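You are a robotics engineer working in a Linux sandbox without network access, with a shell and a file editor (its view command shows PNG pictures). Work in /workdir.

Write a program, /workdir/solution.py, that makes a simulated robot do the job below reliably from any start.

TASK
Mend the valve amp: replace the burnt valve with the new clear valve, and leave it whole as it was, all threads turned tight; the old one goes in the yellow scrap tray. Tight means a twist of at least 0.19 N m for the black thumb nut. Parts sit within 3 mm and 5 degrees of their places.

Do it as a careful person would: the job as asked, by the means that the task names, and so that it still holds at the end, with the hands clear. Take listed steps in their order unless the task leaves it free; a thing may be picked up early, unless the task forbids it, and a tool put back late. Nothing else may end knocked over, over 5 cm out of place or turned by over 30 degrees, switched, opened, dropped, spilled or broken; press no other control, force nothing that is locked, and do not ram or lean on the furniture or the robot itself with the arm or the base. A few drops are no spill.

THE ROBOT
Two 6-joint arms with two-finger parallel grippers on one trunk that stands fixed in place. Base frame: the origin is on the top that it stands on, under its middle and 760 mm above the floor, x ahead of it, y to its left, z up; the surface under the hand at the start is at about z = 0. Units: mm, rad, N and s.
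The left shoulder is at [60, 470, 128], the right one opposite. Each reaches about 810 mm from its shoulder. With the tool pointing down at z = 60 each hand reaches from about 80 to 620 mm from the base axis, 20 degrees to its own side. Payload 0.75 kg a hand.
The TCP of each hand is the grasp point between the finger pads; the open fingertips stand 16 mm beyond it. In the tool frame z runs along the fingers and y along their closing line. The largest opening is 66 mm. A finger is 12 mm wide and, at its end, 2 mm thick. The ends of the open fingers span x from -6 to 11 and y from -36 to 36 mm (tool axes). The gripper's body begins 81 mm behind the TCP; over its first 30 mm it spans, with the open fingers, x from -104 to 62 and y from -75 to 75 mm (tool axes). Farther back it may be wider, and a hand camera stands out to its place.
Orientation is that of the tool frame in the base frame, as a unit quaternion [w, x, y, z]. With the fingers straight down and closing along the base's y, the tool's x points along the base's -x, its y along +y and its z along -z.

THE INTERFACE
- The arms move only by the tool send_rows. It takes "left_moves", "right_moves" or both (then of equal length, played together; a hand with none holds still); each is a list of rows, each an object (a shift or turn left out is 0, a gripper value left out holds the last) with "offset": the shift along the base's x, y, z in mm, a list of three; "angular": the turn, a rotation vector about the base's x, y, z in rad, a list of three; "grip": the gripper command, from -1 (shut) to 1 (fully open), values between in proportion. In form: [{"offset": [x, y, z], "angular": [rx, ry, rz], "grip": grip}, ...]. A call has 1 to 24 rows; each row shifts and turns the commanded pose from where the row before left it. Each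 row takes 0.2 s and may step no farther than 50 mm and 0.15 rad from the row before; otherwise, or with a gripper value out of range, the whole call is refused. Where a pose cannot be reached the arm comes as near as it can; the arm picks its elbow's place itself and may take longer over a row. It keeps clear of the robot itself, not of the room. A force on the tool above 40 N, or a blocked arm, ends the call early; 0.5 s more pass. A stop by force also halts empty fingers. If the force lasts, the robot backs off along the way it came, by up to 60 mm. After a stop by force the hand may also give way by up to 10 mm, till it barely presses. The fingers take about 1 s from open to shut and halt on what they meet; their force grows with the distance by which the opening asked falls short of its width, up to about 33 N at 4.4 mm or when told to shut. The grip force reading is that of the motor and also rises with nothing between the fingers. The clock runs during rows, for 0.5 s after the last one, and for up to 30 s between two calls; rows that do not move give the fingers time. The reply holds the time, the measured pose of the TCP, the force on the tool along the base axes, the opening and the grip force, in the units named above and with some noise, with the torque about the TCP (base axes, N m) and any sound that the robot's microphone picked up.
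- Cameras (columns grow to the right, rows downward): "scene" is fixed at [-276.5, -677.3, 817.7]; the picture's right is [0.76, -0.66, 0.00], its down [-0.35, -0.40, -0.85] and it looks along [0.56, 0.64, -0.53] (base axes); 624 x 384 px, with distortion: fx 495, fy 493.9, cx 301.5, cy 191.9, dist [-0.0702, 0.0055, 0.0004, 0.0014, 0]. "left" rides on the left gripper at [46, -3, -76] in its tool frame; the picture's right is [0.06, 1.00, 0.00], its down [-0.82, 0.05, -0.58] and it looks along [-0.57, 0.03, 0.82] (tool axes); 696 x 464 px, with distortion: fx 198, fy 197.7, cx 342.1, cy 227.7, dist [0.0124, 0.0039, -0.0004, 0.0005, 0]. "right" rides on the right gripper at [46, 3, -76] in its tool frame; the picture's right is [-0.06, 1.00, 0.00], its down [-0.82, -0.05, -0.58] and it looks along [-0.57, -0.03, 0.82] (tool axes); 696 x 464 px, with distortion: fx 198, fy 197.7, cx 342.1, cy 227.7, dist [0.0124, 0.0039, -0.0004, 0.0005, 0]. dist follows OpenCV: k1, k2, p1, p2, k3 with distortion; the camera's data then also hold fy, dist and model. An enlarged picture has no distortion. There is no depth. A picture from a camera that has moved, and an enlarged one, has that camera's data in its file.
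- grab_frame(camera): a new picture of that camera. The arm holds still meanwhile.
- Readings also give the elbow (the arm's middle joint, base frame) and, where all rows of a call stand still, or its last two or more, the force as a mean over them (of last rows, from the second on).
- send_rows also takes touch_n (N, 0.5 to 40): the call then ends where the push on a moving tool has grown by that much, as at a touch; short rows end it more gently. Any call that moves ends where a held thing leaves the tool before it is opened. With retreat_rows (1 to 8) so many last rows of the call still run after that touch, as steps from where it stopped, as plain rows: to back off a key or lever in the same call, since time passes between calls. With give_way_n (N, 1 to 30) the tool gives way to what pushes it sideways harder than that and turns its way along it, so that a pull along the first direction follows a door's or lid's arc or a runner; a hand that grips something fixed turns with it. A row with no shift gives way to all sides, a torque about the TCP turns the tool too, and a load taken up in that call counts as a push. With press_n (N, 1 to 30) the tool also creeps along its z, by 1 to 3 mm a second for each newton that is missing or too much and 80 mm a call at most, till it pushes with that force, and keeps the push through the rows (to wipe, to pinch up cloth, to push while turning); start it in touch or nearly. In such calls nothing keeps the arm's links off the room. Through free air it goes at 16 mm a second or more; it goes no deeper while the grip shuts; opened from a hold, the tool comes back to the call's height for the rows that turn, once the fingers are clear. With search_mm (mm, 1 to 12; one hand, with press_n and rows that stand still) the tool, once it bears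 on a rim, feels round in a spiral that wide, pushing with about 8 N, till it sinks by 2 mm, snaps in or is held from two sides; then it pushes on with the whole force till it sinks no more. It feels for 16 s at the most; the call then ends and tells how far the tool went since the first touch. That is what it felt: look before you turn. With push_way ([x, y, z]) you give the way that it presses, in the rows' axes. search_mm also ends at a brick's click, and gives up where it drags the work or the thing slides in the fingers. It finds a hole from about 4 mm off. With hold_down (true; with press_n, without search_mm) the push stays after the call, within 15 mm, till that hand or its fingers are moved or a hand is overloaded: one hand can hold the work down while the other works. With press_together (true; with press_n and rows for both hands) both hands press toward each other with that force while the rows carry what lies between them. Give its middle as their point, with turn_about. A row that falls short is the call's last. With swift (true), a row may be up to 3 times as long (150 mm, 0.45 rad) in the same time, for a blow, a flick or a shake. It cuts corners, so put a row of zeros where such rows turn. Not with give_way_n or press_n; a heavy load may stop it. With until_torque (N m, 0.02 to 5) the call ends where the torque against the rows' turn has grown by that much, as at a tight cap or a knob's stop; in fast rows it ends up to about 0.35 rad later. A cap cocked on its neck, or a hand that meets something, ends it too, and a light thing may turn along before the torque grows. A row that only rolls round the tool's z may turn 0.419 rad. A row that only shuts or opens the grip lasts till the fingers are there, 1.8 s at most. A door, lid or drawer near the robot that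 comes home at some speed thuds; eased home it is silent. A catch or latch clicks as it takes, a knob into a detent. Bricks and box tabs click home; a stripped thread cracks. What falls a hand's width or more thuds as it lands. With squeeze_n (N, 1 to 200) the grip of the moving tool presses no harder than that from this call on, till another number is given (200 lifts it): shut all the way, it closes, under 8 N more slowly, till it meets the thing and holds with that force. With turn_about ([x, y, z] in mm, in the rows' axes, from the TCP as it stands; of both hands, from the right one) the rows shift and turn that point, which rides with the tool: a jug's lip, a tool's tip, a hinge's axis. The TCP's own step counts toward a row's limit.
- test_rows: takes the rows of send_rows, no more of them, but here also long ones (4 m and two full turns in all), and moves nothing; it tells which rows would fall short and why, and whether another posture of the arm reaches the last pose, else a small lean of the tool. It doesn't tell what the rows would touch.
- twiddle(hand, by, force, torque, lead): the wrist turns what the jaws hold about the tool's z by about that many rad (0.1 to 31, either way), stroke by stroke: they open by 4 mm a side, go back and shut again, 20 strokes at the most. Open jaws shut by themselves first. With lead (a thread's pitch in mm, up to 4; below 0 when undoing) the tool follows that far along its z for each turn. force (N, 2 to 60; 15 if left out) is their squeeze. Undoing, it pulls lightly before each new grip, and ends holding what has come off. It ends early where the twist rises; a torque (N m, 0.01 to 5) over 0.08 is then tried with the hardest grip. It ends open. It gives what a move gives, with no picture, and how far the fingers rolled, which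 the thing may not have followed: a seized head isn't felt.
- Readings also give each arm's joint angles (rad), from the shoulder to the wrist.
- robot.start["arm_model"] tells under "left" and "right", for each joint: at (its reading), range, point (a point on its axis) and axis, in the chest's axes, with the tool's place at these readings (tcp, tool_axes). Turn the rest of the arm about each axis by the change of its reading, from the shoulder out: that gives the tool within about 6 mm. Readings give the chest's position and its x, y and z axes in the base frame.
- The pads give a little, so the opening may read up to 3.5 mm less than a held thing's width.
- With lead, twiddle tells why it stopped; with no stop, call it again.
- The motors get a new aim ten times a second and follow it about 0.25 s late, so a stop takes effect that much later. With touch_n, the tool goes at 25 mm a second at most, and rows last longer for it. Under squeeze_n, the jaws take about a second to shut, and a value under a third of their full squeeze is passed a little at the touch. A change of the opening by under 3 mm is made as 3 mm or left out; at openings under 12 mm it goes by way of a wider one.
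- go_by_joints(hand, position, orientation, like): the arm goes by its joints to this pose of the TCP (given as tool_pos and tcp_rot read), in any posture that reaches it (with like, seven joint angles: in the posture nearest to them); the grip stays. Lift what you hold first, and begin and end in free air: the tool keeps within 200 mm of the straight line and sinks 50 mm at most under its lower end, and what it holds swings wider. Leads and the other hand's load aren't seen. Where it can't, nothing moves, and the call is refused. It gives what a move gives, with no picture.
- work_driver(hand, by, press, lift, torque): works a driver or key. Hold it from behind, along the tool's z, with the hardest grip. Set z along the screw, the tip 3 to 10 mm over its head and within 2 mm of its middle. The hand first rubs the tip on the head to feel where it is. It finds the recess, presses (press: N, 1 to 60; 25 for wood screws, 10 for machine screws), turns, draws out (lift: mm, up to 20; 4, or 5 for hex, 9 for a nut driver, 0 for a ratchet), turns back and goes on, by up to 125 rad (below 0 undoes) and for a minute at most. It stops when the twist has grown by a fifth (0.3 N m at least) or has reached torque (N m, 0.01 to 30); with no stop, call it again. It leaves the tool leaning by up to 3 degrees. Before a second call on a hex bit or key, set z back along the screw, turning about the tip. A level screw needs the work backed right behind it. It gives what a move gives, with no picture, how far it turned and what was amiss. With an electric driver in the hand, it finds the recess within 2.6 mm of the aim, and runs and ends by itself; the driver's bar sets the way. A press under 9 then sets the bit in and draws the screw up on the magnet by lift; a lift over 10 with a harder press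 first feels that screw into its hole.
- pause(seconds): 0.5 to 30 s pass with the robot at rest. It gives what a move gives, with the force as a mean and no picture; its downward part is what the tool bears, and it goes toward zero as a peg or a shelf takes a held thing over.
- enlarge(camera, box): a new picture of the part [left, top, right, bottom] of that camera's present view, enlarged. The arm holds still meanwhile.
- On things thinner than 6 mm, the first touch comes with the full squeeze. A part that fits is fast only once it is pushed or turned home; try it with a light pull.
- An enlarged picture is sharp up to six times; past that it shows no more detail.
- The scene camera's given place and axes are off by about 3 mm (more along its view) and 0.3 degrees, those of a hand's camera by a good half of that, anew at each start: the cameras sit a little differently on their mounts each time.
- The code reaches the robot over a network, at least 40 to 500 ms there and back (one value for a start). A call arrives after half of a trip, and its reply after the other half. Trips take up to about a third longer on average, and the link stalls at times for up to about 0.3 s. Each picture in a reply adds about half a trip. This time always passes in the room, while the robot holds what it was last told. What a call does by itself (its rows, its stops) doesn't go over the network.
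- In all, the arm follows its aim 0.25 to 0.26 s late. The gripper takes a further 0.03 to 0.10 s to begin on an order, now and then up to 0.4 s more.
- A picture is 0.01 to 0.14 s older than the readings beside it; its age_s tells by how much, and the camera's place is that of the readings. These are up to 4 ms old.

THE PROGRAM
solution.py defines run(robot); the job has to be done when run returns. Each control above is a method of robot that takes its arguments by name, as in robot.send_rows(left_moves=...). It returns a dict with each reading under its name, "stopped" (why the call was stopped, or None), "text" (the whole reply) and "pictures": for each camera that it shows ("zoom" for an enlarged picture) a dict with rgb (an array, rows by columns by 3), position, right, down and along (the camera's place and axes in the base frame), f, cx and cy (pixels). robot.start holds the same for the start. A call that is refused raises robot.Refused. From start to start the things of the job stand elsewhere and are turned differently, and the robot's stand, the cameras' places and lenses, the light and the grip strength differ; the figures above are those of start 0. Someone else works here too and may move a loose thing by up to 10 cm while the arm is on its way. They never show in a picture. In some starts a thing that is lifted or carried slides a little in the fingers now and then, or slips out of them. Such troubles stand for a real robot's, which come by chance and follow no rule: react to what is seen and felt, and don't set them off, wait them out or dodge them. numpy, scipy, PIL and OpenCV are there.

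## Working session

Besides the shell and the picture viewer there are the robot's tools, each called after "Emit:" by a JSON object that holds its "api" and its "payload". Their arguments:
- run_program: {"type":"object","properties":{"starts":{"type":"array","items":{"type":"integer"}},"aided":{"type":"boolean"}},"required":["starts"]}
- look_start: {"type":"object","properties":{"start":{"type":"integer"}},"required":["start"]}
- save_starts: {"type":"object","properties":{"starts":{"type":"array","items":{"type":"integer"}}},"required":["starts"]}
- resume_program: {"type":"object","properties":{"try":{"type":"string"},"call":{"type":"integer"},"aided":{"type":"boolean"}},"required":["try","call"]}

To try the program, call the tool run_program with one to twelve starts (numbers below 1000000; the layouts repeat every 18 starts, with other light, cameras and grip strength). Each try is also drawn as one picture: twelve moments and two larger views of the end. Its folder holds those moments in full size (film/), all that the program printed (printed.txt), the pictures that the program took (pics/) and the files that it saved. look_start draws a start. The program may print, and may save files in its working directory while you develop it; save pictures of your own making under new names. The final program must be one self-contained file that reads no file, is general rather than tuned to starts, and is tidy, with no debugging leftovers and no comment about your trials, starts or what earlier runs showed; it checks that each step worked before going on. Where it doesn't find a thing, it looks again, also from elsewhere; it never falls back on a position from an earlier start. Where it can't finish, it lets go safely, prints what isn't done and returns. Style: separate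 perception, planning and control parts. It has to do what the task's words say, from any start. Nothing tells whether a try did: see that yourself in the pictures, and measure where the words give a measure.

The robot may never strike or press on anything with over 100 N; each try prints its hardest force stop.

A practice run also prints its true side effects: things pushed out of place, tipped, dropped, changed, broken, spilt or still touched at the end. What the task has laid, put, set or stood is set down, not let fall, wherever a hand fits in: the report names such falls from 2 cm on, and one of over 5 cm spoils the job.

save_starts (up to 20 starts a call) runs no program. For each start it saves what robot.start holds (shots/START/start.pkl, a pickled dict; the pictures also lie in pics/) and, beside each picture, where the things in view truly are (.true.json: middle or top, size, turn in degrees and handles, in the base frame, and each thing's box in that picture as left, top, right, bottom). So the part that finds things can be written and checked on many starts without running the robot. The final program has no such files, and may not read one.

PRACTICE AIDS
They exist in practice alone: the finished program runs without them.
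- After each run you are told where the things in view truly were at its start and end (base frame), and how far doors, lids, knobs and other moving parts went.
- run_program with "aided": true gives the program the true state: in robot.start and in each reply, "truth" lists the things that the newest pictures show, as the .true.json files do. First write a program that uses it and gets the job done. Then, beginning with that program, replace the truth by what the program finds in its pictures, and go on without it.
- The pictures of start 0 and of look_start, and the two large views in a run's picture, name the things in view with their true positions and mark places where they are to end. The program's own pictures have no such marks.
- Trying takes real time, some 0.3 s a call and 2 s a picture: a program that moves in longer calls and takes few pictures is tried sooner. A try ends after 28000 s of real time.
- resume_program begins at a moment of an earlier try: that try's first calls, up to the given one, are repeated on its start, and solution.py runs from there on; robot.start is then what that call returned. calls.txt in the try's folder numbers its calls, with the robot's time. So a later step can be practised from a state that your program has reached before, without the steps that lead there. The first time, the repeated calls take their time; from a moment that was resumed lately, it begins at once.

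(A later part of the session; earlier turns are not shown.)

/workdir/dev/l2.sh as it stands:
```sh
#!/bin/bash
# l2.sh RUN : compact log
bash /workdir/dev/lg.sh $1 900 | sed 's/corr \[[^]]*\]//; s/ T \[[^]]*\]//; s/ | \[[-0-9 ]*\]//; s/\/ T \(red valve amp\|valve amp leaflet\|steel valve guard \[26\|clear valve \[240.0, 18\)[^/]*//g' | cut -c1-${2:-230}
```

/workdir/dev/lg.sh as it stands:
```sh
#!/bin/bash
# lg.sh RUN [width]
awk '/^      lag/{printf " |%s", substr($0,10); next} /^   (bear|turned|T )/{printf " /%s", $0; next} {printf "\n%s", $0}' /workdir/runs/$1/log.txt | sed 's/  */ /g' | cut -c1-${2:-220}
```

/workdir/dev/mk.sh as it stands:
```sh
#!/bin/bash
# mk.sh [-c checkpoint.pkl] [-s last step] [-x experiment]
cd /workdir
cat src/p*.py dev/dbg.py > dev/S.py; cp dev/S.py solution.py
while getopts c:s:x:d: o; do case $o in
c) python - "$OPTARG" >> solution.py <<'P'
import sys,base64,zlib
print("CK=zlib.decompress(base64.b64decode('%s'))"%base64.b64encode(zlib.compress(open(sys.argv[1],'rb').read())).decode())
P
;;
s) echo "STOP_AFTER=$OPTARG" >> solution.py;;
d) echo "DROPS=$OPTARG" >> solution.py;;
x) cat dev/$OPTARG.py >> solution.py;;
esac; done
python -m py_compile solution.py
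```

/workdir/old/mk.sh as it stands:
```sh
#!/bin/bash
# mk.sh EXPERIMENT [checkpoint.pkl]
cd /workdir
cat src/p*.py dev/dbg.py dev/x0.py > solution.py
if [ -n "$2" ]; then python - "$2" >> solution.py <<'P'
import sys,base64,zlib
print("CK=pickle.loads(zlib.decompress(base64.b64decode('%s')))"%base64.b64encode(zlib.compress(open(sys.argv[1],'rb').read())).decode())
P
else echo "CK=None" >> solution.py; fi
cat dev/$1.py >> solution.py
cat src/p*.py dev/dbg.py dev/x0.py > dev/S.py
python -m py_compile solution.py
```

```bash
cd /workdir && ls runs/068_start229 && tail -75 runs/068_start229/calls.txt | cut -c1-260; cat dev/pc.py; cat dev/dbg.py | head -120
```

```text
calls.txt
film
film.png
pics
printed.txt
solution.py
400 712.5 s send_rows
401 714.1 s send_rows
402 717.8 s send_rows
403 718.2 s grab_frame
404 720.0 s send_rows
405 721.3 s send_rows
406 723.5 s send_rows
407 727.4 s send_rows
408 728.9 s send_rows
409 732.7 s send_rows
410 733.2 s grab_frame
411 735.0 s send_rows
412 736.4 s send_rows
413 737.8 s send_rows
414 739.2 s send_rows
415 741.5 s send_rows
416 745.2 s send_rows
417 746.8 s send_rows
418 750.5 s send_rows
419 750.9 s grab_frame
420 752.6 s send_rows
421 754.0 s send_rows
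422 755.4 s send_rows
423 756.7 s send_rows
424 758.1 s send_rows
425 760.2 s send_rows
426 763.9 s send_rows
427 765.5 s send_rows
428 769.2 s send_rows
429 769.6 s grab_frame
430 771.3 s send_rows
431 772.7 s send_rows
432 774.1 s send_rows
433 776.3 s send_rows
434 780.2 s send_rows
435 781.8 s send_rows
436 785.6 s send_rows
437 786.1 s grab_frame
438 787.9 s send_rows
439 789.3 s send_rows
440 790.8 s send_rows
441 793.0 s send_rows
442 796.7 s send_rows
443 798.4 s send_rows
444 802.1 s send_rows
445 802.6 s grab_frame
446 804.3 s send_rows
447 806.4 s send_rows
448 809.0 s send_rows
449 810.6 s send_rows
450 812.6 s send_rows
451 813.1 s grab_frame
452 814.9 s send_rows
453 816.5 s send_rows
454 817.6 s send_rows
455 818.8 s send_rows
456 820.0 s send_rows
457 821.3 s send_rows
458 822.5 s send_rows
459 823.7 s send_rows
460 824.9 s send_rows
461 826.0 s send_rows
462 827.3 s send_rows
463 828.5 s send_rows
464 829.7 s send_rows
465 830.9 s send_rows
466 832.2 s send_rows
467 833.3 s send_rows
468 834.5 s send_rows
469 835.7 s send_rows
470 837.0 s send_rows
471 839.1 s send_rows
472 839.5 s grab_frame
473 840.2 s enlarge
474 842.4 s send_rows
import sys,glob,os
# pc.py RUN call... : picture files of these calls
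r='/workdir/runs/'+sys.argv[1]; fs=sorted(glob.glob(r+'/pics/*.png'),key=lambda f:int(os.path.basename(f).split('_')[0]))[3:]
calls=[int(l.split()[0]) for l in open(r+'/calls.txt') if l.split()[-1] in('grab_frame','enlarge')]
assert len(fs)==len(calls),(len(fs),len(calls))
print(*[fs[calls.index(int(c))] for c in sys.argv[2:]])


# ---------------------------------------------------------------- development only
import pickle, base64, zlib, time, io, traceback
from PIL import Image
np.set_printoptions(precision=2,suppress=True,linewidth=170)
class Log:
    f=None; n=0; truth=None; job=None; save=True
def log(*a):
    if Log.f is None: Log.f=open('log.txt','w')
    print(*a,file=Log.f,flush=True)
def six(T): return np.r_[T[:3,3],np.degrees(rotvec(T[:3,:3]))]
def tsix(T): return np.r_[T[:3,3],np.degrees(rotvec(T[:3,:3]@pointing_down((0,0,0),yaw_of(T))[:3,:3].T))[:2],np.degrees(yaw_of(T))]
def dsix(d): return np.r_[d[:3],np.degrees(d[3:])]
def fm(v,p=1): return '['+' '.join(('%.*f'%(p,x)) for x in v)+']'
class Spy:
    def __init__(s,robot,first=0): s.r=robot; s.start=robot.start; s.Refused=robot.Refused; Log.n=first; Log.truth=robot.start.get('truth')
    def __getattr__(s,name):
        f=getattr(s.r,name)
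        def call(**k):
            r=f(**k); Log.n+=1
            if r.get('truth'): Log.truth=r['truth']
            if name not in('grab_frame','enlarge'):
                side='right' if 'right_moves' in k or k.get('hand')=='right' else 'left'
                rows=k.get(side+'_moves'); a=name
                if rows:
                    a='%dr %s %.2f'%(len(rows),fm(np.sum([w.get('offset',[0,0,0]) for w in rows],0)),np.sum([w.get('angular',[0,0,0]) for w in rows],0)[2])
                    if 'grip' in rows[0]: a+=' g%.0f'%((rows[0]['grip']+1)*33)
                    a+=''.join(' %s=%s'%(x,y) for x,y in k.items() if not x.endswith('_moves'))
                log('#%d'%Log.n,a,'t',r.get('t'),'p',fm(r[side+'_tool_pos']),'J6 %.3f'%r[side+'_joint angles'][6],'F',fm(r[side+'_wrist_force']),'T',fm(r[side+'_torque'],2),'op',r.get(side+'_opening'),r.get(side+'_grip_force'),
                    ('STOP '+r['stopped'][:110]) if r['stopped'] else '',{x:y for x,y in r.items() if x not in KNOWN and not x.startswith(('left_','right_','left joints','right joints','stopped'))} or '')
            return r
        return call
KNOWN={'stopped','text','t','chest position','chest axes','pictures','truth','taken'}
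def draw(fit,fn=None,k=1):
    im=np.clip(fit.picture.rgb,0,255).astype(np.uint8)
    if k!=1: im=cv2.resize(im,None,fx=k,fy=k,interpolation=cv2.INTER_CUBIC)
    lay=fit.world.layout(fit.state)
    for e in fit.edges:
        err,_,noise=fit.misfit(e,lay); uv=e.pixels+err[:,None]*e.normals
        for a,g in zip(uv,e.found&(abs(err)<2*noise)):
            x,y=np.round((a+.5)*k-.5).astype(int); im[max(y,0):y+2,max(x,0):x+2]=(0,255,0) if g else (255,0,255)
    if fn: Image.fromarray(im).save(fn)
    return im
G=globals()
class Pk(pickle.Pickler):
    def persistent_id(s,o):
        if isinstance(o,Spy): return '@robot'
        if isinstance(o,type) and G.get(o.__name__) is o and o.__module__==Body.__module__: return o.__name__
        for n in('BOARD','AMP','GUARD','NUT','VALVE','CLEAR_VALVE','TRAY'):
            if o is G[n]: return n
def dumps(o):
    b=io.BytesIO(); Pk(b).dump(o); return b.getvalue()
def loads(data,robot=None):
    class U(pickle.Unpickler):
        def persistent_load(s,n): return robot if n=='@robot' else G[n]
    d=U(io.BytesIO(data)).load(); w=d['world'] if 'world' in d else d['job'].bench
    for b in w.bodies: b.kind=b.name.split()[-1]; b.last_seen=getattr(b,'last_seen',np.zeros(3))
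    w.spare.solids=CLEAR_VALVE
    if 'job' in d: old='loose' not in d['job'].__dict__; d['step']={6:5,7:6}.get(d['step'],d['step']) if old else d['step']; d['job'].__dict__.setdefault('loose',d['job'].__dict__.get('unparked',set())); d['job'].arm.__dict__.setdefault('shut',False)
    return d
def save_look(world,pic,tag=''):
    if not Log.save: return
    name='L%03d%s'%(Log.n,tag)
    Image.fromarray(pic.rgb.astype(np.uint8)).save(name+'.png',compress_level=1)
    open(name+'.pkl','wb').write(dumps(dict(world=world,truth=Log.truth,pic={k:v for k,v in pic.__dict__.items() if k!='rgb'})))
def load_look(name):
    d=loads(open(name+'.pkl','rb').read()); p=Picture.__new__(Picture); p.__dict__.update(d['pic']); p.rgb=np.array(Image.open(name+'.png').convert('RGB'),np.float32); p.truth=d['truth']
    return d['world'],p
def checkpoint(job,step):
    a=job.arm; r,w=a.reply,getattr(a,'whole',None); a.reply={k:v for k,v in r.items() if k!='pictures'}; a.whole=None
    open('ck%03d.pkl'%Log.n,'wb').write(dumps(dict(job=job,n=Log.n,step=step))); a.reply,a.whole=r,w
def short(b,w): return 'solid' if isinstance(b,Solid) else {'thumb nut':'nut%d'%(b is w.nuts[1]),'fitted valve':'v%d'%(b is w.valves[1]),'burnt valve':'burnt','new valve':'new'}.get(b.name,b.name)
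def truth(*names):
    for t in (Log.truth or []):
        if any(n in t['name'] for n in names): log('   T',t['name'],t.get('centre',t.get('top')),t.get('yaw'),t.get('tilt'))
def instrument():
    def after(cls,name,report,before=None):
        f=getattr(cls,name)
        def g(s,*a,**k):
            m=before(s,*a) if before else None
            r=f(s,*a,**k); report(s,m,r,*a); return r
        setattr(cls,name,g)
    def pre(w,pic,*a):
        save_look(w,pic); return w.pose(w.hand,w.amp)
    def post(w,h0,fit,pic):
        held=[b for b in w.parts if b.parent is w.hand]
        log('#%d look'%Log.n,' '.join('%s:%d/%.2f'%(short(b,w),*fit.agreement(b)) for b in w.parts if fit.agreement(b)[0]>7),'| hand',fm(tsix(w.pose(w.hand,w.amp))),'corr',fm(dsix(gap(h0,w.pose(w.hand,w.amp)))),
            *(('| held',fm(six(w.pose(held[0],w.amp))),'grip',fm(tsix(w.pose(w.hand,held[0])))) if held else ()))
        if held:
            p=w.pose(held[0])[:3,3]; c=[t for t in (Log.truth or []) if held[0].name.split()[-1] in t['name'] and 'centre' in t and 'amp' not in t['name']]
            if c: t=min(c,key=lambda t: norm(np.array(t['centre'][:2])-p[:2])); log('   T',t['name'],t['centre'],t['yaw'],t['tilt'])
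    after(Bench,'update',post,pre)
    after(Bench,'discover',lambda w,m,r,p: log('   discover',r,fm(six(w.pose(w.board))),fm(six(w.pose(w.amp,w.board))),fm(np.degrees(w.state[:6]))),lambda w,p: save_look(w,p,'d'))
    after(Bench,'calibrate',lambda w,m,r,p: log('   calibrate',fm(six(w.pose(w.camera,w.hand)),2)))
    after(Bench,'find_tray',lambda w,m,r,p: log('   tray',r,fm(six(w.pose(w.tray,w.board)))))
    after(Bench,'gloss',lambda w,m,r,p,v: log('   gloss',short(v,w),r),lambda w,p,v: save_look(w,p,'g'))
    after(Bench,'tray_floor',lambda w,m,r,p: log('   tray_floor',r),lambda w,p: save_look(w,p,'t'))
    after(Bench,'patches',lambda w,m,r,b,p: log('   patches',short(b,w),[fm((w.pose(w.board)@x)[:3,3],0) for x in r]),lambda w,b,p: save_look(w,p,'s'))
    after(Bench,'confirm',lambda w,m,r,pl,p,sh: r and (log('   confirm',r,fm(six(w.pose(pl[0][0]))),'mid',fm(w.middle(pl[0][0]))),truth(pl[0][0].name.split()[-1])),lambda w,pl,p,sh: save_look(w,p,'c'))
    after(Fit,'shows',lambda f,m,r,b,*a: r or b is f.world.held or log('   not shown',short(b,f.world),'%d/%.2f'%f.agreement(b)))
    after(Arm,'settle',lambda a,m,r,goal,tol,tip=(0,0,0),*k: log('   settled',fm(dsix(gap(a.pose,goal))),'beside %.2f'%a.fine_steps(goal,tip)[3],'sag',fm(a.friction.state[:,0]*1e3,0),'play',fm(a.friction.state[:,1]*1e3,0)))
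    after(Arm,'send',lambda a,m,r,*k: a.lag() is None or log('      lag',fm(a.lag()*1e3,0)))
    after(Arm,'bear',lambda a,m,r,line,force: log('   bear',force,fm(dsix(gap(a.pose,line)))))
    after(Bench,'offset',lambda w,m,r,b,seat: log('   offset',short(b,w),'%.1f %.1f %.1f'%(r[0],r[1],r[2]/DEG)))
    for n in('travel','reach','lift','release','park','insert','regrip','retreat','survey','spot','lay','let_go','stand_up','topple'):
        for cls in(Worker,Job):
            if n in cls.__dict__: after(cls,n,lambda *a: None,lambda *a,n=n: log('-',n))
    after(Job,'turn_nut',lambda j,m,r,*a: log('   turned %.3f twist %.2f'%(r,j.arm.twist)))
    go=Worker.go
    def dropping(s,*corners):
        b=s.bench.held
        if b and Log.step in DROPS and len(corners)>1:
            kind,amount=DROPS.pop(Log.step); arm=s.arm; log('** TEST',kind,amount)
            if kind=='drop': arm.glide(raised(arm.pose,amount),10)
            if kind=='mid': go(s,*corners[:-2],moved(s.planner.over(arm.pose),gap(s.planner.over(arm.pose),s.planner.over(corners[-1]))*amount))
            arm.grip(arm.opening+14); arm.call('pause',seconds=1.5); arm.grip(0); s.check_hold()
        return go(s,*corners)
    Worker.go=dropping
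    steps=Job.steps
```

View /workdir/runs/068_start231/film.png

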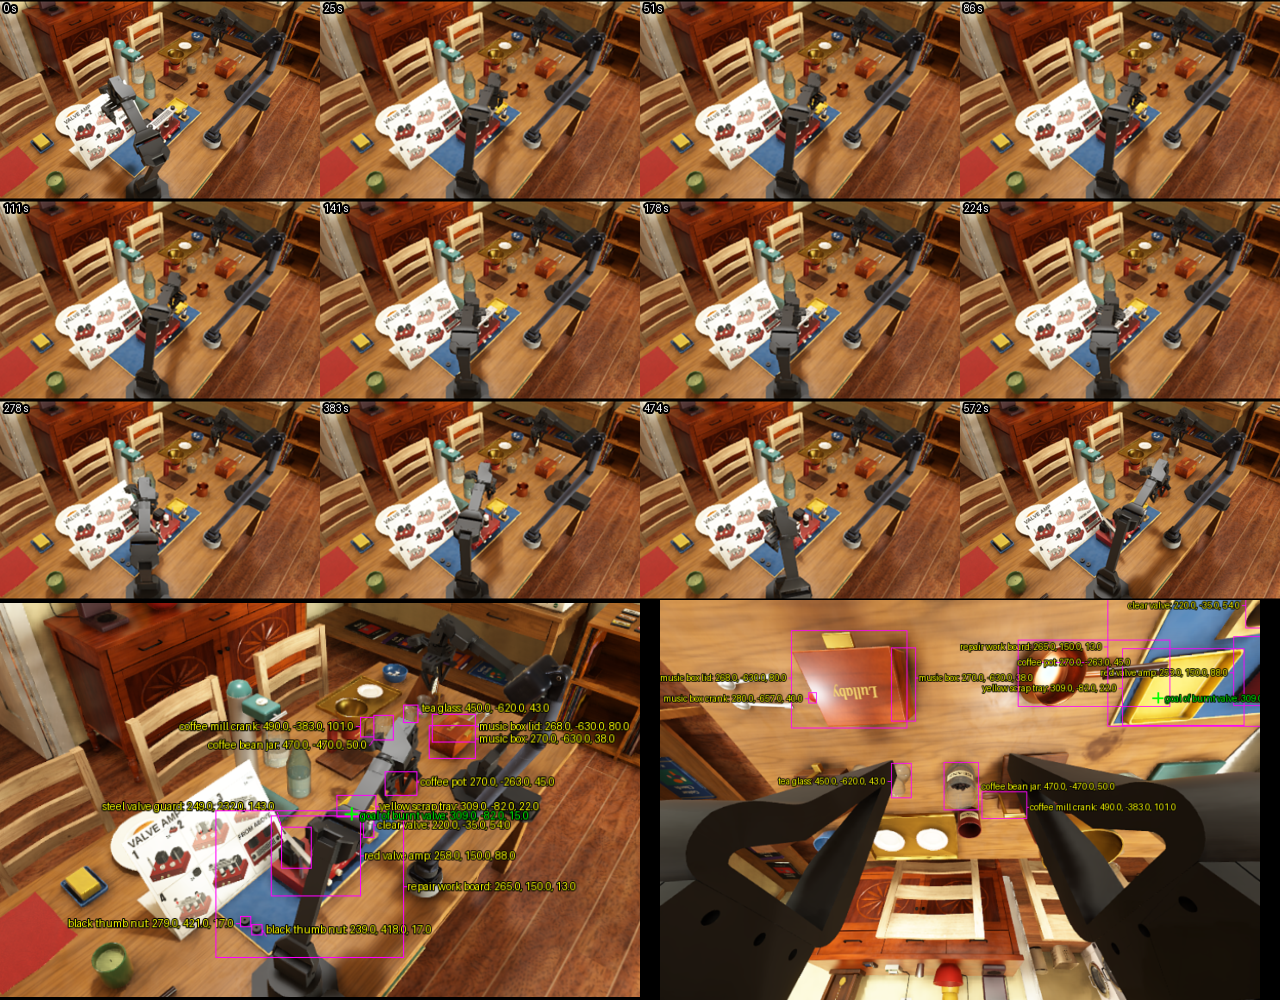

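```bash
cd /workdir && bash dev/mk.sh && sed -n 120,200p dev/dbg.py; sed -n 140,185p runs/068_start231/calls.txt | tr '\n' ';'
```

```text
    steps=Job.steps
    def numbered(job):
        Log.job=job
        def wrap_step(i,name,f):
            def g():
                log('== STEP',i,name,'call',Log.n); checkpoint(job,i); Log.step=i
                if i>STOP_AFTER: raise SystemError('stop')
                try: f()
                except Trouble as e: log('!! TROUBLE',type(e).__name__,e); raise
            return g
        return [(n,wrap_step(i,n,f)) for i,(n,f) in enumerate(steps(job))][Log.first:]
    Job.steps=numbered
Log.first=0; Log.step=-1; DROPS={}; STOP_AFTER=99; CK=None; EXPERIMENT=None
plain_run=run
def run(robot):
    instrument(); t0=time.process_time()
    if CK:
        spy=Spy(robot); d=loads(CK,spy); Log.n=d['n']; Log.first=d['step']; job=d['job']
        if 'left_tool_pos' in robot.start: job.arm.reply=robot.start
        Job.__new__=lambda cls,r: job; Job.__init__=lambda s,r: None
    else: spy=Spy(robot)
    try:
        if EXPERIMENT: EXPERIMENT(job if CK else Job(spy))
        else: plain_run(spy)
    except SystemError: pass
    except Exception: log(traceback.format_exc()); print(traceback.format_exc()[-600:])
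    log('cpu',time.process_time()-t0)
140 206.2 s send_rows;141 207.1 s send_rows;142 208.7 s send_rows;143 212.1 s send_rows;144 213.2 s send_rows;145 216.6 s send_rows;146 216.7 s grab_frame;147 217.8 s send_rows;148 218.8 s send_rows;149 220.6 s send_rows;150 223.9 s send_rows;151 225.1 s send_rows;152 226.5 s send_rows;153 227.5 s send_rows;154 227.5 s grab_frame;155 228.7 s send_rows;156 230.7 s send_rows;157 234.3 s send_rows;158 234.3 s grab_frame;159 235.8 s send_rows;160 237.2 s send_rows;161 238.2 s send_rows;162 239.2 s send_rows;163 240.8 s send_rows;164 240.8 s grab_frame;165 241.1 s enlarge;166 245.2 s send_rows;167 246.4 s send_rows;168 246.5 s grab_frame;169 247.6 s send_rows;170 249.0 s send_rows;171 249.0 s grab_frame;172 250.2 s send_rows;173 251.8 s send_rows;174 253.8 s send_rows;175 254.8 s send_rows;176 254.8 s grab_frame;177 256.4 s send_rows;178 258.2 s send_rows;179 260.6 s send_rows;180 261.6 s send_rows;181 262.3 s go_by_joints;182 263.7 s send_rows;183 266.0 s send_rows;184 266.1 s grab_frame;185 266.3 s grab_frame;
```

Emit:
{"api": "run_program", "payload": {"starts": [231,229,224,223], "aided": true}}

```text
start 231: the program ran to its end; ended at 689 s after 526 calls; force stops 0; side effects: none; picture: runs/069_start231/film.png
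truly, at the start (base frame, mm): red valve amp middle [258.0, 150.0, 88.0], turned -90.0 degrees; steel valve guard middle [240.0, 150.0, 146.0], turned -90.0 degrees; clear valve middle [240.0, 186.0, 103.0], turned -90.0 degrees; clear valve middle [220.0, -35.0, 54.0], turned -90.0 degrees; black thumb nut middle [240.0, 242.0, 158.0], turned -90.0 degrees; black thumb nut middle [240.0, 58.0, 158.0], turned -90.0 degrees; burnt valve middle [240.0, 114.0, 103.0], turned -90.0 degrees; amp scrap top [309.0, -82.0, 15.0], turned -90.0 degrees; music box lid middle [268.0, -630.0, 80.0], turned to -0.0 degrees (shut 0.0, open 100.0); valve amp leaflet middle [464.0, 356.0, 133.0], turned -90.0 degrees; coffee mill crank middle [490.0, -383.0, 101.0], turned to 0.0 degrees (shut 0.0, open 360.0); coffee bean jar middle [470.0, -470.0, 50.0], turned -90.0 degrees; music box crank middle [280.0, -657.0, 40.0], turned to 0.0 degrees (shut 0.0, open 360.0); music box middle [270.0, -630.0, 38.0], turned -90.0 degrees; coffee pot middle [270.0, -263.0, 45.0], turned 90.0 degrees; tea glass middle [450.0, -620.0, 43.0], turned 90.0 degrees
truly, at the end (base frame, mm): red valve amp middle [258.0, 150.0, 88.0], turned -90.0 degrees; steel valve guard middle [241.0, 149.0, 145.0], turned -90.0 degrees; clear valve middle [240.0, 186.0, 103.0], turned -90.0 degrees; clear valve middle [240.0, 114.0, 103.0], turned -90.0 degrees; black thumb nut middle [240.0, 242.0, 158.0], turned -145.0 degrees; black thumb nut middle [240.0, 58.0, 158.0], turned 170.0 degrees; burnt valve middle [317.0, -74.0, 31.0], turned 157.0 degrees; amp scrap top [309.0, -82.0, 15.0], turned -90.0 degrees; music box lid middle [268.0, -630.0, 80.0], turned to -0.0 degrees (shut 0.0, open 100.0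); coffee mill crank middle [490.0, -383.0, 101.0], turned to 0.0 degrees (shut 0.0, open 360.0); coffee bean jar middle [470.0, -470.0, 50.0], turned -90.0 degrees; repair work board middle [265.0, 150.0, 13.0], turned -90.0 degrees; music box crank middle [280.0, -657.0, 40.0], turned to 0.0 degrees (shut 0.0, open 360.0); music box middle [270.0, -630.0, 38.0], turned -90.0 degrees; soda stand head middle [530.0, 70.0, 385.0], slid to 0.0 (shut 0.0, open 150.0); coffee pot middle [270.0, -263.0, 45.0], turned 90.0 degrees
truly, parts that move: music box lid turns from 0 (shut) to 100 (open) degrees: -0 at the start, -0 to -0 on the way, -0 at the end; coffee mill crank turns from 0 (shut) to 360 (open) degrees: 0 at the start, 0 to 0 on the way, 0 at the end; music box crank turns from 0 (shut) to 360 (open) degrees: 0 at the start, 0 to 0 on the way, 0 at the end; soda stand head slides from 0 (shut) to 150 (open) mm: 0 at the start, 0 to 0 on the way, 0 at the end; soda siphon stand gas button slides from 0 (shut) to 6 (open) mm: -0 at the start, -0 to -0 on the way, -0 at the end
Thumb nut 1 is tight at 0.34 N m.
Thumb nut 2 is tight at 0.39 N m.
The amp is mended.

start 229: the program ran to its end; ended at 910 s after 518 calls; force stops 0; side effects: none; picture: runs/069_start229/film.png
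truly, at the start (base frame, mm): red valve amp middle [258.0, 150.0, 88.0], turned -90.0 degrees; steel valve guard middle [240.0, 150.0, 146.0], turned -90.0 degrees; clear valve middle [240.0, 186.0, 103.0], turned -90.0 degrees; clear valve middle [220.0, -35.0, 54.0], turned -90.0 degrees; black thumb nut middle [240.0, 242.0, 158.0], turned -90.0 degrees; black thumb nut middle [240.0, 58.0, 158.0], turned -90.0 degrees; burnt valve middle [240.0, 114.0, 103.0], turned -90.0 degrees; amp scrap top [309.0, -82.0, 15.0], turned -90.0 degrees; valve amp leaflet middle [464.0, 356.0, 133.0], turned -90.0 degrees; music box lid middle [268.0, -630.0, 80.0], turned to -0.0 degrees (shut 0.0, open 100.0); coffee mill crank middle [490.0, -383.0, 101.0], turned to 0.0 degrees (shut 0.0, open 360.0); coffee bean jar middle [470.0, -470.0, 50.0], turned -90.0 degrees; music box crank middle [280.0, -657.0, 40.0], turned to 0.0 degrees (shut 0.0, open 360.0); music box middle [270.0, -630.0, 38.0], turned -90.0 degrees; coffee pot middle [270.0, -263.0, 45.0], turned 90.0 degrees; soda stand head middle [530.0, 70.0, 385.0], slid to 0.0 (shut 0.0, open 150.0)
truly, at the end (base frame, mm): red valve amp middle [258.0, 150.0, 88.0], turned -90.0 degrees; steel valve guard middle [240.0, 150.0, 145.0], turned -90.0 degrees; clear valve middle [240.0, 186.0, 103.0], turned -90.0 degrees; clear valve middle [240.0, 114.0, 103.0], turned -90.0 degrees; black thumb nut middle [240.0, 242.0, 158.0], turned -148.0 degrees; black thumb nut middle [240.0, 58.0, 158.0], turned -149.0 degrees; burnt valve middle [314.0, -75.0, 31.0], turned 158.0 degrees; amp scrap top [309.0, -82.0, 15.0], turned -90.0 degrees; music box lid middle [268.0, -630.0, 80.0], turned to -0.0 degrees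 (shut 0.0, open 100.0); coffee mill crank middle [490.0, -383.0, 101.0], turned to 0.0 degrees (shut 0.0, open 360.0); coffee bean jar middle [470.0, -470.0, 50.0], turned -90.0 degrees; repair work board middle [265.0, 150.0, 13.0], turned -90.0 degrees; music box crank middle [280.0, -657.0, 40.0], turned to 0.0 degrees (shut 0.0, open 360.0); music box middle [270.0, -630.0, 38.0], turned -90.0 degrees; soda stand head middle [530.0, 70.0, 385.0], slid to 0.0 (shut 0.0, open 150.0); coffee pot middle [270.0, -263.0, 45.0], turned 90.0 degrees
truly, parts that move: music box lid turns from 0 (shut) to 100 (open) degrees: -0 at the start, -0 to -0 on the way, -0 at the end; coffee mill crank turns from 0 (shut) to 360 (open) degrees: 0 at the start, 0 to 0 on the way, 0 at the end; music box crank turns from 0 (shut) to 360 (open) degrees: 0 at the start, 0 to 0 on the way, 0 at the end; soda stand head slides from 0 (shut) to 150 (open) mm: 0 at the start, 0 to 0 on the way, 0 at the end; soda siphon stand gas button slides from 0 (shut) to 6 (open) mm: -0 at the start, -0 to -0 on the way, -0 at the end
Thumb nut 1 is tight at 0.40 N m.
Thumb nut 2 is tight at 0.38 N m.
The amp is mended.

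start 224: the program ran to its end; ended at 681 s after 482 calls; force stops 0; side effects: none; picture: runs/069_start224/film.png
truly, at the start (base frame, mm): red valve amp middle [258.0, 150.0, 88.0], turned -90.0 degrees; steel valve guard middle [240.0, 150.0, 146.0], turned -90.0 degrees; clear valve middle [240.0, 186.0, 103.0], turned -90.0 degrees; clear valve middle [220.0, -35.0, 54.0], turned -90.0 degrees; black thumb nut middle [240.0, 242.0, 158.0], turned -90.0 degrees; black thumb nut middle [240.0, 58.0, 158.0], turned -90.0 degrees; burnt valve middle [240.0, 114.0, 103.0], turned -90.0 degrees; amp scrap top [309.0, -82.0, 15.0], turned -90.0 degrees; valve amp leaflet middle [464.0, 356.0, 133.0], turned -90.0 degrees; music box lid middle [268.0, -630.0, 80.0], turned to -0.0 degrees (shut 0.0, open 100.0); coffee mill crank middle [490.0, -383.0, 101.0], turned to 0.0 degrees (shut 0.0, open 360.0); coffee bean jar middle [470.0, -470.0, 50.0], turned -90.0 degrees; music box crank middle [280.0, -657.0, 40.0], turned to 0.0 degrees (shut 0.0, open 360.0); music box middle [270.0, -630.0, 38.0], turned -90.0 degrees; coffee pot middle [270.0, -263.0, 45.0], turned 90.0 degrees; tea glass middle [450.0, -620.0, 43.0], turned 90.0 degrees
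truly, at the end (base frame, mm): red valve amp middle [258.0, 150.0, 88.0], turned -90.0 degrees; steel valve guard middle [241.0, 151.0, 145.0], turned -90.0 degrees; clear valve middle [240.0, 186.0, 103.0], turned -90.0 degrees; clear valve middle [240.0, 114.0, 103.0], turned -90.0 degrees; black thumb nut middle [240.0, 242.0, 158.0], turned -146.0 degrees; black thumb nut middle [240.0, 58.0, 158.0], turned -131.0 degrees; burnt valve middle [314.0, -78.0, 31.0], turned 157.0 degrees; amp scrap top [309.0, -82.0, 15.0], turned -90.0 degrees; music box lid middle [268.0, -630.0, 80.0], turned to -0.0 degrees (shut 0.0, open 100.0); coffee mill crank middle [490.0, -383.0, 101.0], turned to 0.0 degrees (shut 0.0, open 360.0); coffee bean jar middle [470.0, -470.0, 50.0], turned -90.0 degrees; repair work board middle [265.0, 150.0, 13.0], turned -90.0 degrees; music box crank middle [280.0, -657.0, 40.0], turned to 0.0 degrees (shut 0.0, open 360.0); music box middle [270.0, -630.0, 38.0], turned -90.0 degrees; coffee pot middle [270.0, -263.0, 45.0], turned 90.0 degrees; soda stand head middle [530.0, 70.0, 385.0], slid to 0.0 (shut 0.0, open 150.0)
truly, parts that move: music box lid turns from 0 (shut) to 100 (open) degrees: -0 at the start, -0 to -0 on the way, -0 at the end; coffee mill crank turns from 0 (shut) to 360 (open) degrees: 0 at the start, 0 to 0 on the way, 0 at the end; music box crank turns from 0 (shut) to 360 (open) degrees: 0 at the start, 0 to 0 on the way, 0 at the end; soda stand head slides from 0 (shut) to 150 (open) mm: 0 at the start, 0 to 0 on the way, 0 at the end; soda siphon stand gas button slides from 0 (shut) to 6 (open) mm: -0 at the start, -0 to -0 on the way, -0 at the end
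Thumb nut 1 is tight at 0.35 N m.
Thumb nut 2 is tight at 0.34 N m.
The amp is mended.

start 223: the program ran to its end; ended at 795 s after 495 calls; force stops 0; side effects: none; picture: runs/069_start223/film.png
truly, at the start (base frame, mm): red valve amp middle [258.0, 150.0, 88.0], turned -90.0 degrees; steel valve guard middle [240.0, 150.0, 146.0], turned -90.0 degrees; clear valve middle [240.0, 186.0, 103.0], turned -90.0 degrees; clear valve middle [220.0, -35.0, 54.0], turned -90.0 degrees; black thumb nut middle [240.0, 242.0, 158.0], turned -90.0 degrees; black thumb nut middle [240.0, 58.0, 158.0], turned -90.0 degrees; burnt valve middle [240.0, 114.0, 103.0], turned -90.0 degrees; amp scrap top [309.0, -82.0, 15.0], turned -90.0 degrees; music box lid middle [268.0, -630.0, 80.0], turned to -0.0 degrees (shut 0.0, open 100.0); valve amp leaflet middle [464.0, 356.0, 133.0], turned -90.0 degrees; coffee mill crank middle [490.0, -383.0, 101.0], turned to 0.0 degrees (shut 0.0, open 360.0); coffee bean jar middle [470.0, -470.0, 50.0], turned -90.0 degrees; music box crank middle [280.0, -657.0, 40.0], turned to 0.0 degrees (shut 0.0, open 360.0); music box middle [270.0, -630.0, 38.0], turned -90.0 degrees; coffee pot middle [270.0, -263.0, 45.0], turned 90.0 degrees; tea glass middle [450.0, -620.0, 43.0], turned 90.0 degrees
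truly, at the end (base frame, mm): red valve amp middle [258.0, 150.0, 88.0], turned -90.0 degrees; steel valve guard middle [240.0, 150.0, 145.0], turned -90.0 degrees; clear valve middle [240.0, 186.0, 103.0], turned -90.0 degrees; clear valve middle [240.0, 114.0, 103.0], turned -94.0 degrees; black thumb nut middle [240.0, 242.0, 158.0], turned -161.0 degrees; black thumb nut middle [239.0, 58.0, 158.0], turned -141.0 degrees; burnt valve middle [311.0, -74.0, 30.0], turned 157.0 degrees; amp scrap top [309.0, -83.0, 15.0], turned -90.0 degrees; music box lid middle [268.0, -630.0, 80.0], turned to -0.0 degrees (shut 0.0, open 100.0); coffee mill crank middle [490.0, -383.0, 101.0], turned to 0.0 degrees (shut 0.0, open 360.0); coffee bean jar middle [470.0, -470.0, 50.0], turned -90.0 degrees; repair work board middle [265.0, 150.0, 13.0], turned -90.0 degrees; soda stand head middle [530.0, 70.0, 385.0], slid to 0.0 (shut 0.0, open 150.0); music box crank middle [280.0, -657.0, 40.0], turned to 0.0 degrees (shut 0.0, open 360.0); music box middle [270.0, -630.0, 38.0], turned -90.0 degrees; coffee pot middle [270.0, -263.0, 45.0], turned 90.0 degrees
truly, parts that move: music box lid turns from 0 (shut) to 100 (open) degrees: -0 at the start, -0 to -0 on the way, -0 at the end; coffee mill crank turns from 0 (shut) to 360 (open) degrees: 0 at the start, 0 to 0 on the way, 0 at the end; music box crank turns from 0 (shut) to 360 (open) degrees: 0 at the start, 0 to 0 on the way, 0 at the end; soda stand head slides from 0 (shut) to 150 (open) mm: 0 at the start, 0 to 0 on the way, 0 at the end; soda siphon stand gas button slides from 0 (shut) to 6 (open) mm: -0 at the start, -0 to -0 on the way, -0 at the end
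Thumb nut 1 is tight at 0.41 N m.
Thumb nut 2 is tight at 0.35 N m.
The amp is mended.
```

```bash
cd /workdir && cat dev/mont.py; sed -n 100,140p runs/068_start231/calls.txt | tr '\n' ';'; python dev/mont.py v/a.png 3 $(python dev/pc.py 068_start231 158 164 168 171 176 184)
```

```text
import sys
from PIL import Image, ImageDraw
out=sys.argv[1]; cols=int(sys.argv[2]); fs=sys.argv[3:]
ims=[Image.open(f).convert('RGB') for f in fs]
w=max(i.width for i in ims); h=max(i.height for i in ims)
W=Image.new('RGB',(w*cols,h*((len(ims)+cols-1)//cols)))
for k,i in enumerate(ims):
    ImageDraw.Draw(i).text((3,3),fs[k].split('/')[-1],fill=(0,255,0))
    W.paste(i,((k%cols)*w,(k//cols)*h))
W.save(out)
100 141.3 s send_rows;101 141.4 s grab_frame;102 142.6 s send_rows;103 143.8 s send_rows;104 146.3 s send_rows;105 149.5 s send_rows;106 150.7 s send_rows;107 154.2 s send_rows;108 154.2 s grab_frame;109 155.4 s send_rows;110 156.3 s send_rows;111 157.3 s send_rows;112 159.1 s send_rows;113 162.4 s send_rows;114 163.6 s send_rows;115 167.0 s send_rows;116 167.0 s grab_frame;117 168.2 s send_rows;118 170.0 s send_rows;119 173.3 s send_rows;120 174.5 s send_rows;121 178.0 s send_rows;122 178.0 s grab_frame;123 179.2 s send_rows;124 181.2 s send_rows;125 184.5 s send_rows;126 185.7 s send_rows;127 189.1 s send_rows;128 189.1 s grab_frame;129 190.3 s send_rows;130 191.3 s send_rows;131 192.2 s send_rows;132 193.2 s send_rows;133 194.2 s send_rows;134 196.0 s send_rows;135 199.4 s send_rows;136 200.6 s send_rows;137 203.9 s send_rows;138 204.0 s grab_frame;139 205.2 s send_rows;140 206.2 s send_rows;
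```

View /workdir/v/a.png

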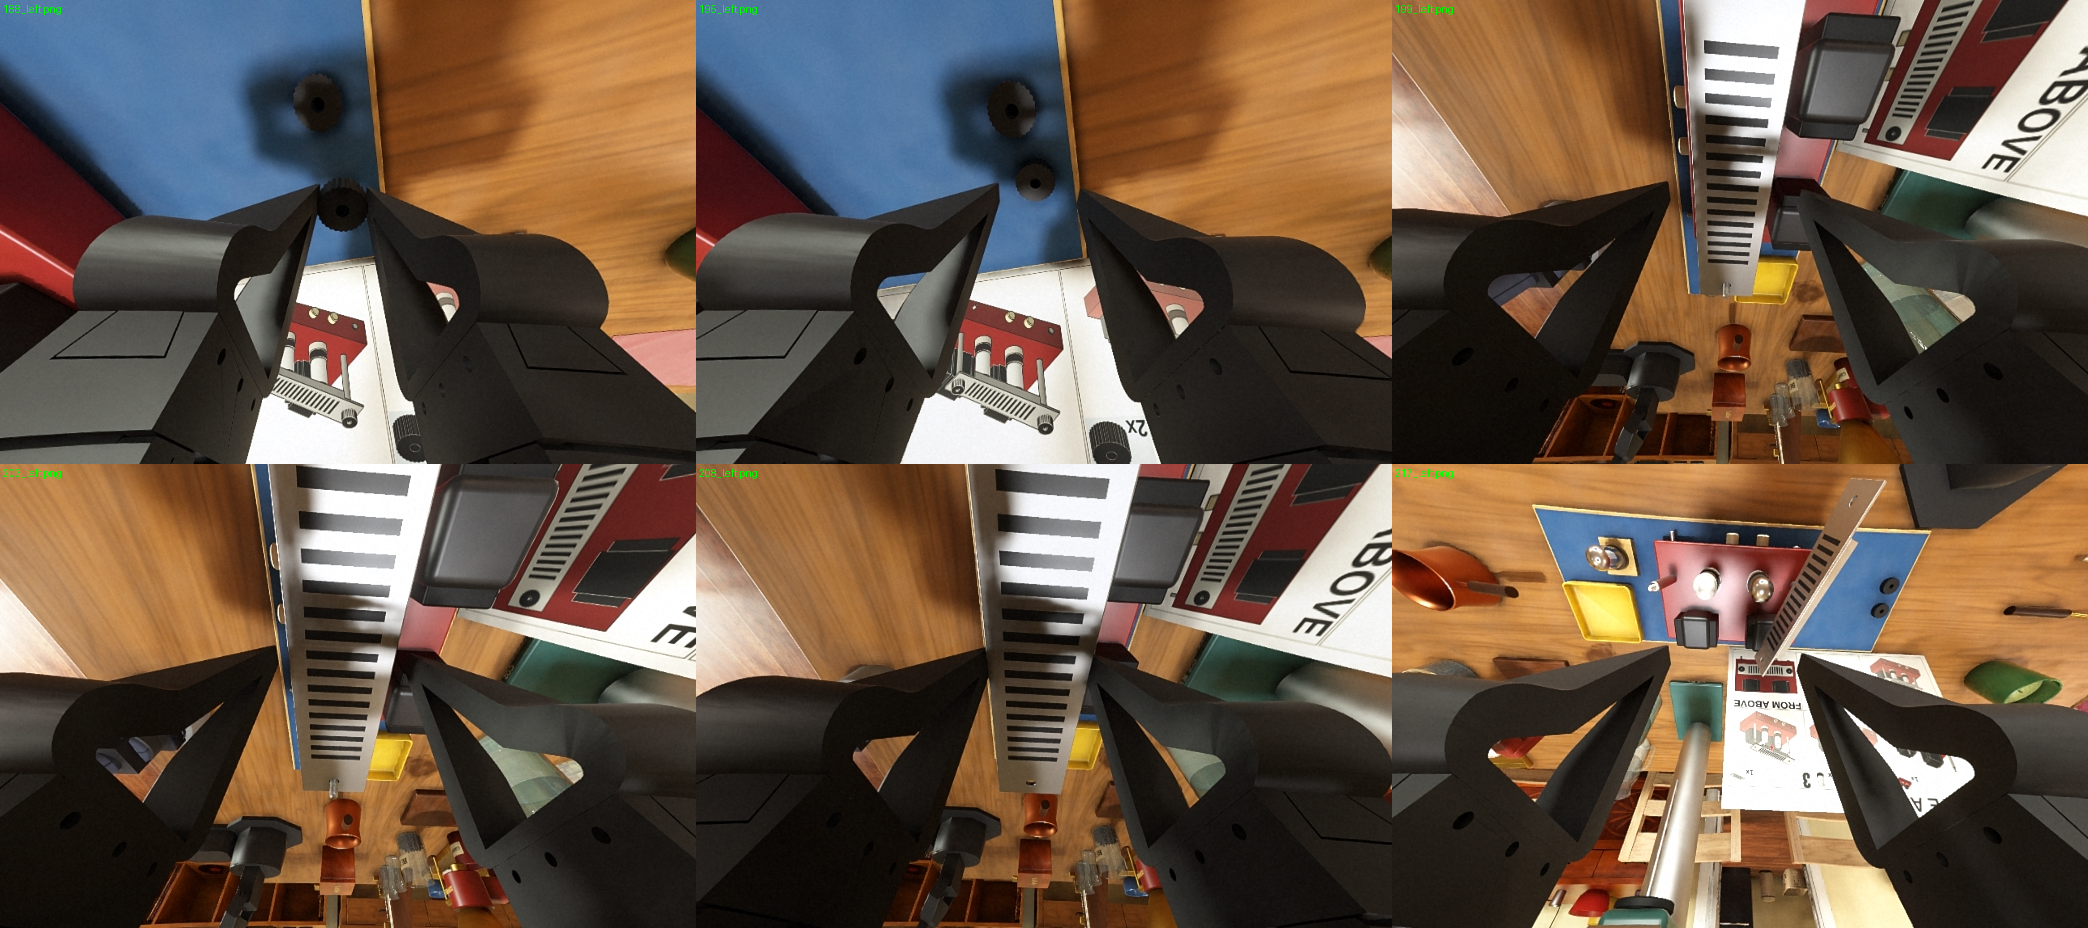

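```bash
cd /workdir && grep -n "enlarge\|grab" runs/068_start229/calls.txt | awk '{printf "%s:%s ", $1, substr($4,1,1)}' | sed 's/[0-9]*:\([0-9]*:\)/\1/g'; echo; sed -n 335,385p runs/068_start229/calls.txt | awk '{printf "%s %s %s; ", $1,$2,substr($4,1,1)}'; echo; bash dev/l2.sh 069_start229 200 | awk '/STEP 9/,/STEP 10/' | tail -62
```

```text
4:g 5:g 8:g 9:e 12:g 15:g 25:g 35:g 42:g 48:g 54:g 61:g 68:g 72:g 78:g 79:e 82:g 83:e 86:g 89:g 98:g 104:g 110:g 116:g 122:g 128:g 136:g 140:g 146:g 147:e 150:g 153:g 157:g 161:g 167:g 169:g 170:e 171:e 176:g 177:e 180:g 197:g 199:g 201:g 207:g 212:g 213:e 216:g 220:g 222:g 223:e 225:g 226:e 230:g 240:g 244:g 245:e 248:g 251:g 257:g 261:g 263:g 267:g 271:g 274:g 275:e 278:g 283:g 285:g 286:e 288:g 289:e 297:g 301:g 309:g 317:g 323:g 331:g 339:g 347:g 353:g 369:g 370:e 373:g 374:e 377:g 381:g 383:g 384:e 386:g 387:e 392:g 396:g 403:g 410:g 419:g 429:g 437:g 445:g 451:g 472:g 473:e 
335 607.5 s; 336 611.2 s; 337 612.9 s; 338 616.9 s; 339 617.3 g; 340 619.0 s; 341 620.4 s; 342 621.7 s; 343 624.1 s; 344 627.9 s; 345 629.5 s; 346 633.2 s; 347 633.6 g; 348 635.4 s; 349 637.6 s; 350 639.9 s; 351 641.5 s; 352 643.4 s; 353 643.9 g; 354 645.5 s; 355 647.0 s; 356 648.5 s; 357 649.6 s; 358 650.8 s; 359 651.9 s; 360 653.1 s; 361 654.3 s; 362 655.5 s; 363 656.6 s; 364 657.8 s; 365 659.0 s; 366 660.1 s; 367 661.5 s; 368 663.4 s; 369 663.8 g; 370 664.6 e; 371 670.4 s; 372 671.6 s; 373 672.1 g; 374 672.8 e; 375 674.6 s; 376 676.2 s; 377 676.6 g; 378 678.6 s; 379 680.0 s; 380 681.4 s; 381 681.8 g; 382 685.5 s; 383 686.0 g; 384 686.8 e; 385 688.8 s; 
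- regrip
#383 1r [0.0 0.0 0.0] 0.00 g50 t 681.8 p [239.9 60.9 172.7] J6 -2.845 F [0.9 -3.5 -0.2] op 50.2 0.0
#384 14r [0.0 0.0 0.0] 5.69 t 685.6 p [239.2 60.4 173.0] J6 2.838 F [-0.6 -0.6 -0.1] op 50.2 0.1
#385 look board:55/0.95 amp:127/0.77 guard:341/0.91 nut0:73/0.78 | hand [-25.4 -92.8 161.6 0.4 0.3 98.3] 
#386 2r [1.8 3.9 1.7] -0.01 t 687.8 p [239.6 61.8 172.9] J6 2.834 F [2.1 -6.3 2.3] op 50.2 0.0
 settled [0.0 -0.6 -0.4 0.1 0.1 0.2] beside 0.55 sag [-3 -16 -20 -1 10 3] play [4 14 14 3 3 5]
#387 2r [-1.0 -3.5 -1.7] -0.00 t 689.2 p [239.4 62.4 172.6] J6 2.834 F [-0.7 1.3 -1.6] op 50.2 0.1 / bear 0 [0.2 -0.6 0.3 -0.2 -0.0 0.0]
#388 1r [0.0 0.0 0.0] 0.00 g0 squeeze_n=22 t 691.3 p [239.3 62.2 173.1] J6 2.834 F [-1.1 0.6 0.7] op 23.6 19.6
#389 14r [0.0 0.0 0.0] -5.68 until_torque=0.3 t 695.0 p [239.2 62.0 172.3] J6 -2.833 F [0.5 -2.0 -0.1] op 23.6 19.7
 offset nut0 0.0 1.2 0.0 / turned 5.669 twist 0.02
- regrip
#390 1r [0.0 0.0 0.0] 0.00 g50 t 696.6 p [239.4 61.8 172.3] J6 -2.845 F [0.6 -0.4 -0.7] op 49.6 0.0
#391 14r [0.0 0.0 0.0] 5.69 t 700.5 p [239.9 60.5 173.9] J6 2.843 F [2.0 -3.7 1.3] op 49.6 0.1
#392 look board:69/0.93 amp:125/0.75 guard:336/0.91 nut0:69/0.71 | hand [-24.6 -93.8 162.6 -0.4 -0.2 98.3] 
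#393 2r [0.5 0.6 -7.4] -0.01 t 702.7 p [238.9 61.7 172.0] J6 2.845 F [-1.1 2.3 -0.1] op 49.6 0.0
#394 2r [-0.2 1.0 6.3] -0.00 t 704.1 p [239.4 64.1 171.5] J6 2.845 F [-1.4 2.9 -2.3] op 49.6 0.1
#395 2r [-0.5 -2.2 -0.5] -0.00 t 705.4 p [239.3 61.6 171.9] J6 2.845 F [-0.3 1.2 -1.8] op 49.6 0.1
 settled [0.2 0.7 -0.3 -0.3 -0.1 -0.2] beside 0.74 sag [-3 -16 -20 -2 8 0] play [4 14 14 2 3 5]
#396 2r [0.3 0.1 0.4] 0.01 t 706.8 p [239.3 61.6 171.9] J6 2.845 F [-0.3 -1.1 0.0] op 49.6 0.0 / bear 0 [0.0 0.0 0.0 0.0 0.0 0.0]
#397 1r [0.0 0.0 0.0] 0.00 g0 squeeze_n=22 t 709.0 p [239.4 61.3 171.9] J6 2.845 F [-0.1 1.2 -0.9] op 22.4 19.4
#398 7r [0.0 0.0 0.0] -2.69 until_torque=0.3 t 711.4 p [238.9 62.3 171.6] J6 0.168 F [-0.3 3.2 -0.2] op 22.4 18.6
 offset nut0 0.0 0.3 0.0 / turned 2.673 twist 0.07
- regrip
#399 1r [0.0 0.0 0.0] 0.00 g50 t 712.9 p [239.0 62.3 171.6] J6 0.157 F [-0.5 0.0 0.2] op 50.3 0.2
#400 5r [0.0 0.0 0.0] 1.84 t 714.8 p [239.1 60.6 171.9] J6 1.986 F [1.7 -3.6 0.5] op 50.3 0.1
#401 look board:54/0.83 amp:109/0.84 guard:165/0.94 nut0:71/0.68 | hand [-25.0 -93.4 160.8 0.2 0.1 49.6] 
#402 2r [0.4 4.0 1.2] -0.01 t 717.0 p [239.2 62.4 171.5] J6 1.990 F [1.8 -5.9 0.7] op 50.3 0.1
 settled [-0.1 -0.4 -0.5 -0.0 -0.2 -0.2] beside 0.42 sag [-2 -16 -20 -2 6 -1] play [4 14 14 2 3 5]
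#403 2r [-0.8 -3.5 -1.8] 0.00 t 718.5 p [239.2 62.6 171.4] J6 1.990 F [-0.4 0.7 -1.6] op 50.3 0.2 / bear 0 [0.0 -0.2 0.1 -0.0 0.1 0.0]
#404 1r [0.0 0.0 0.0] 0.00 g0 squeeze_n=200 t 720.0 p [239.8 62.4 172.4] J6 1.990 F [-1.2 2.8 -0.7] op 23.5 32.6
#405 1r [0.0 0.0 0.0] -0.15 t 721.1 p [239.9 62.3 172.3] J6 1.845 F [0.7 -1.1 0.1] op 23.5 32.8
 offset nut0 0.0 -0.1 0.0 / turned 0.147 twist 0.08
#406 1r [0.0 0.0 0.0] -0.15 t 722.4 p [240.0 62.3 172.3] J6 1.691 F [-1.3 0.0 -0.2] op 23.5 33.2
 offset nut0 0.0 -0.0 0.0 / turned 0.152 twist 0.01
#407 1r [0.0 0.0 0.0] -0.15 t 723.5 p [240.0 62.2 172.3] J6 1.548 F [-0.7 1.1 -0.4] op 23.5 32.8
 offset nut0 0.0 -0.0 0.0 / turned 0.144 twist 0.09
#408 1r [0.0 0.0 0.0] -0.15 t 724.8 p [240.1 62.2 172.3] J6 1.398 F [0.1 0.9 0.6] op 23.5 33.0
 offset nut0 0.0 -0.0 0.0 / turned 0.151 twist 0.08
#409 1r [0.0 0.0 0.0] -0.15 t 726.0 p [240.1 62.1 172.3] J6 1.246 F [-1.4 1.1 0.3] op 23.5 32.3
 offset nut0 0.0 -0.0 0.0 / turned 0.152 twist 0.08
#410 1r [0.0 0.0 0.0] -0.15 t 727.2 p [240.1 62.0 172.3] J6 1.100 F [-0.8 -3.3 -0.2] op 23.5 33.1
 offset nut0 0.0 -0.0 0.0 / turned 0.144 twist 0.06
#411 1r [0.0 0.0 0.0] -0.15 t 728.3 p [240.0 61.9 172.3] J6 0.949 F [0.2 -1.4 1.1] op 23.5 33.1
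 offset nut0 0.0 -0.0 0.0 / turned 0.150 twist 0.17
#412 1r [0.0 0.0 0.0] -0.07 t 729.4 p [240.0 61.9 172.3] J6 0.885 F [0.5 -1.9 0.0] op 23.3 33.2
 offset nut0 0.0 -0.0 0.0 / turned 0.067 twist 0.20
#413 1r [0.0 0.0 0.0] -0.07 t 730.5 p [239.8 62.0 172.3] J6 0.805 F [-2.3 2.9 0.2] op 23.0 33.0
 offset nut0 0.0 -0.0 0.0 / turned 0.080 twist 0.05
#414 1r [0.0 0.0 0.0] -0.15 t 731.7 p [238.8 62.4 172.3] J6 0.663 F [-2.7 3.4 0.1] op 22.3 32.7
 offset nut0 0.0 -0.0 0.0 / turned 0.140 twist 0.26
#415 1r [0.0 0.0 0.0] -0.07 t 732.8 p [238.7 62.5 172.3] J6 0.590 F [-1.5 1.4 -0.2] op 22.1 33.0
 offset nut0 0.0 -0.0 0.0 / turned 0.073 twist 0.31
#416 1r [0.0 0.0 0.0] -0.07 t 734.0 p [238.8 62.4 172.4] J6 0.529 F [-2.7 3.1 -0.7] op 22.1 33.2
 offset nut0 0.0 -0.0 0.0 / turned 0.063 twist 0.38
#417 1r [0.0 0.0 0.0] -0.07 t 735.1 p [238.9 62.3 172.4] J6 0.459 F [0.3 -2.2 1.6] op 22.1 32.9
 offset nut0 0.0 -0.0 0.0 / turned 0.071 twist 0.47
#418 1r [0.0 0.0 0.0] 0.00 g40 t 736.5 p [238.9 62.3 172.4] J6 0.442 F [-0.7 0.8 -0.6] op 40.1 0.1
#419 5r [-0.6 0.6 44.8] -0.00 t 738.5 p [239.0 62.0 209.3] J6 0.442 F [0.7 0.0 -2.2] op 40.1 0.0
#420 look board:50/0.90 amp:72/0.93 guard:228/0.93 nut0:53/0.66 | hand [-25.0 -92.1 198.3 0.1 0.4 -39.1] 
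#421 look board:71/0.89 amp:82/0.94 guard:318/0.94 nut0:148/0.85 | hand [-25.3 -92.1 198.3 0.0 0.4 -39.1] 
 offset nut0 0.0 -0.5 0.0
== STEP 10 screw the second thumb nut tight call 421
```

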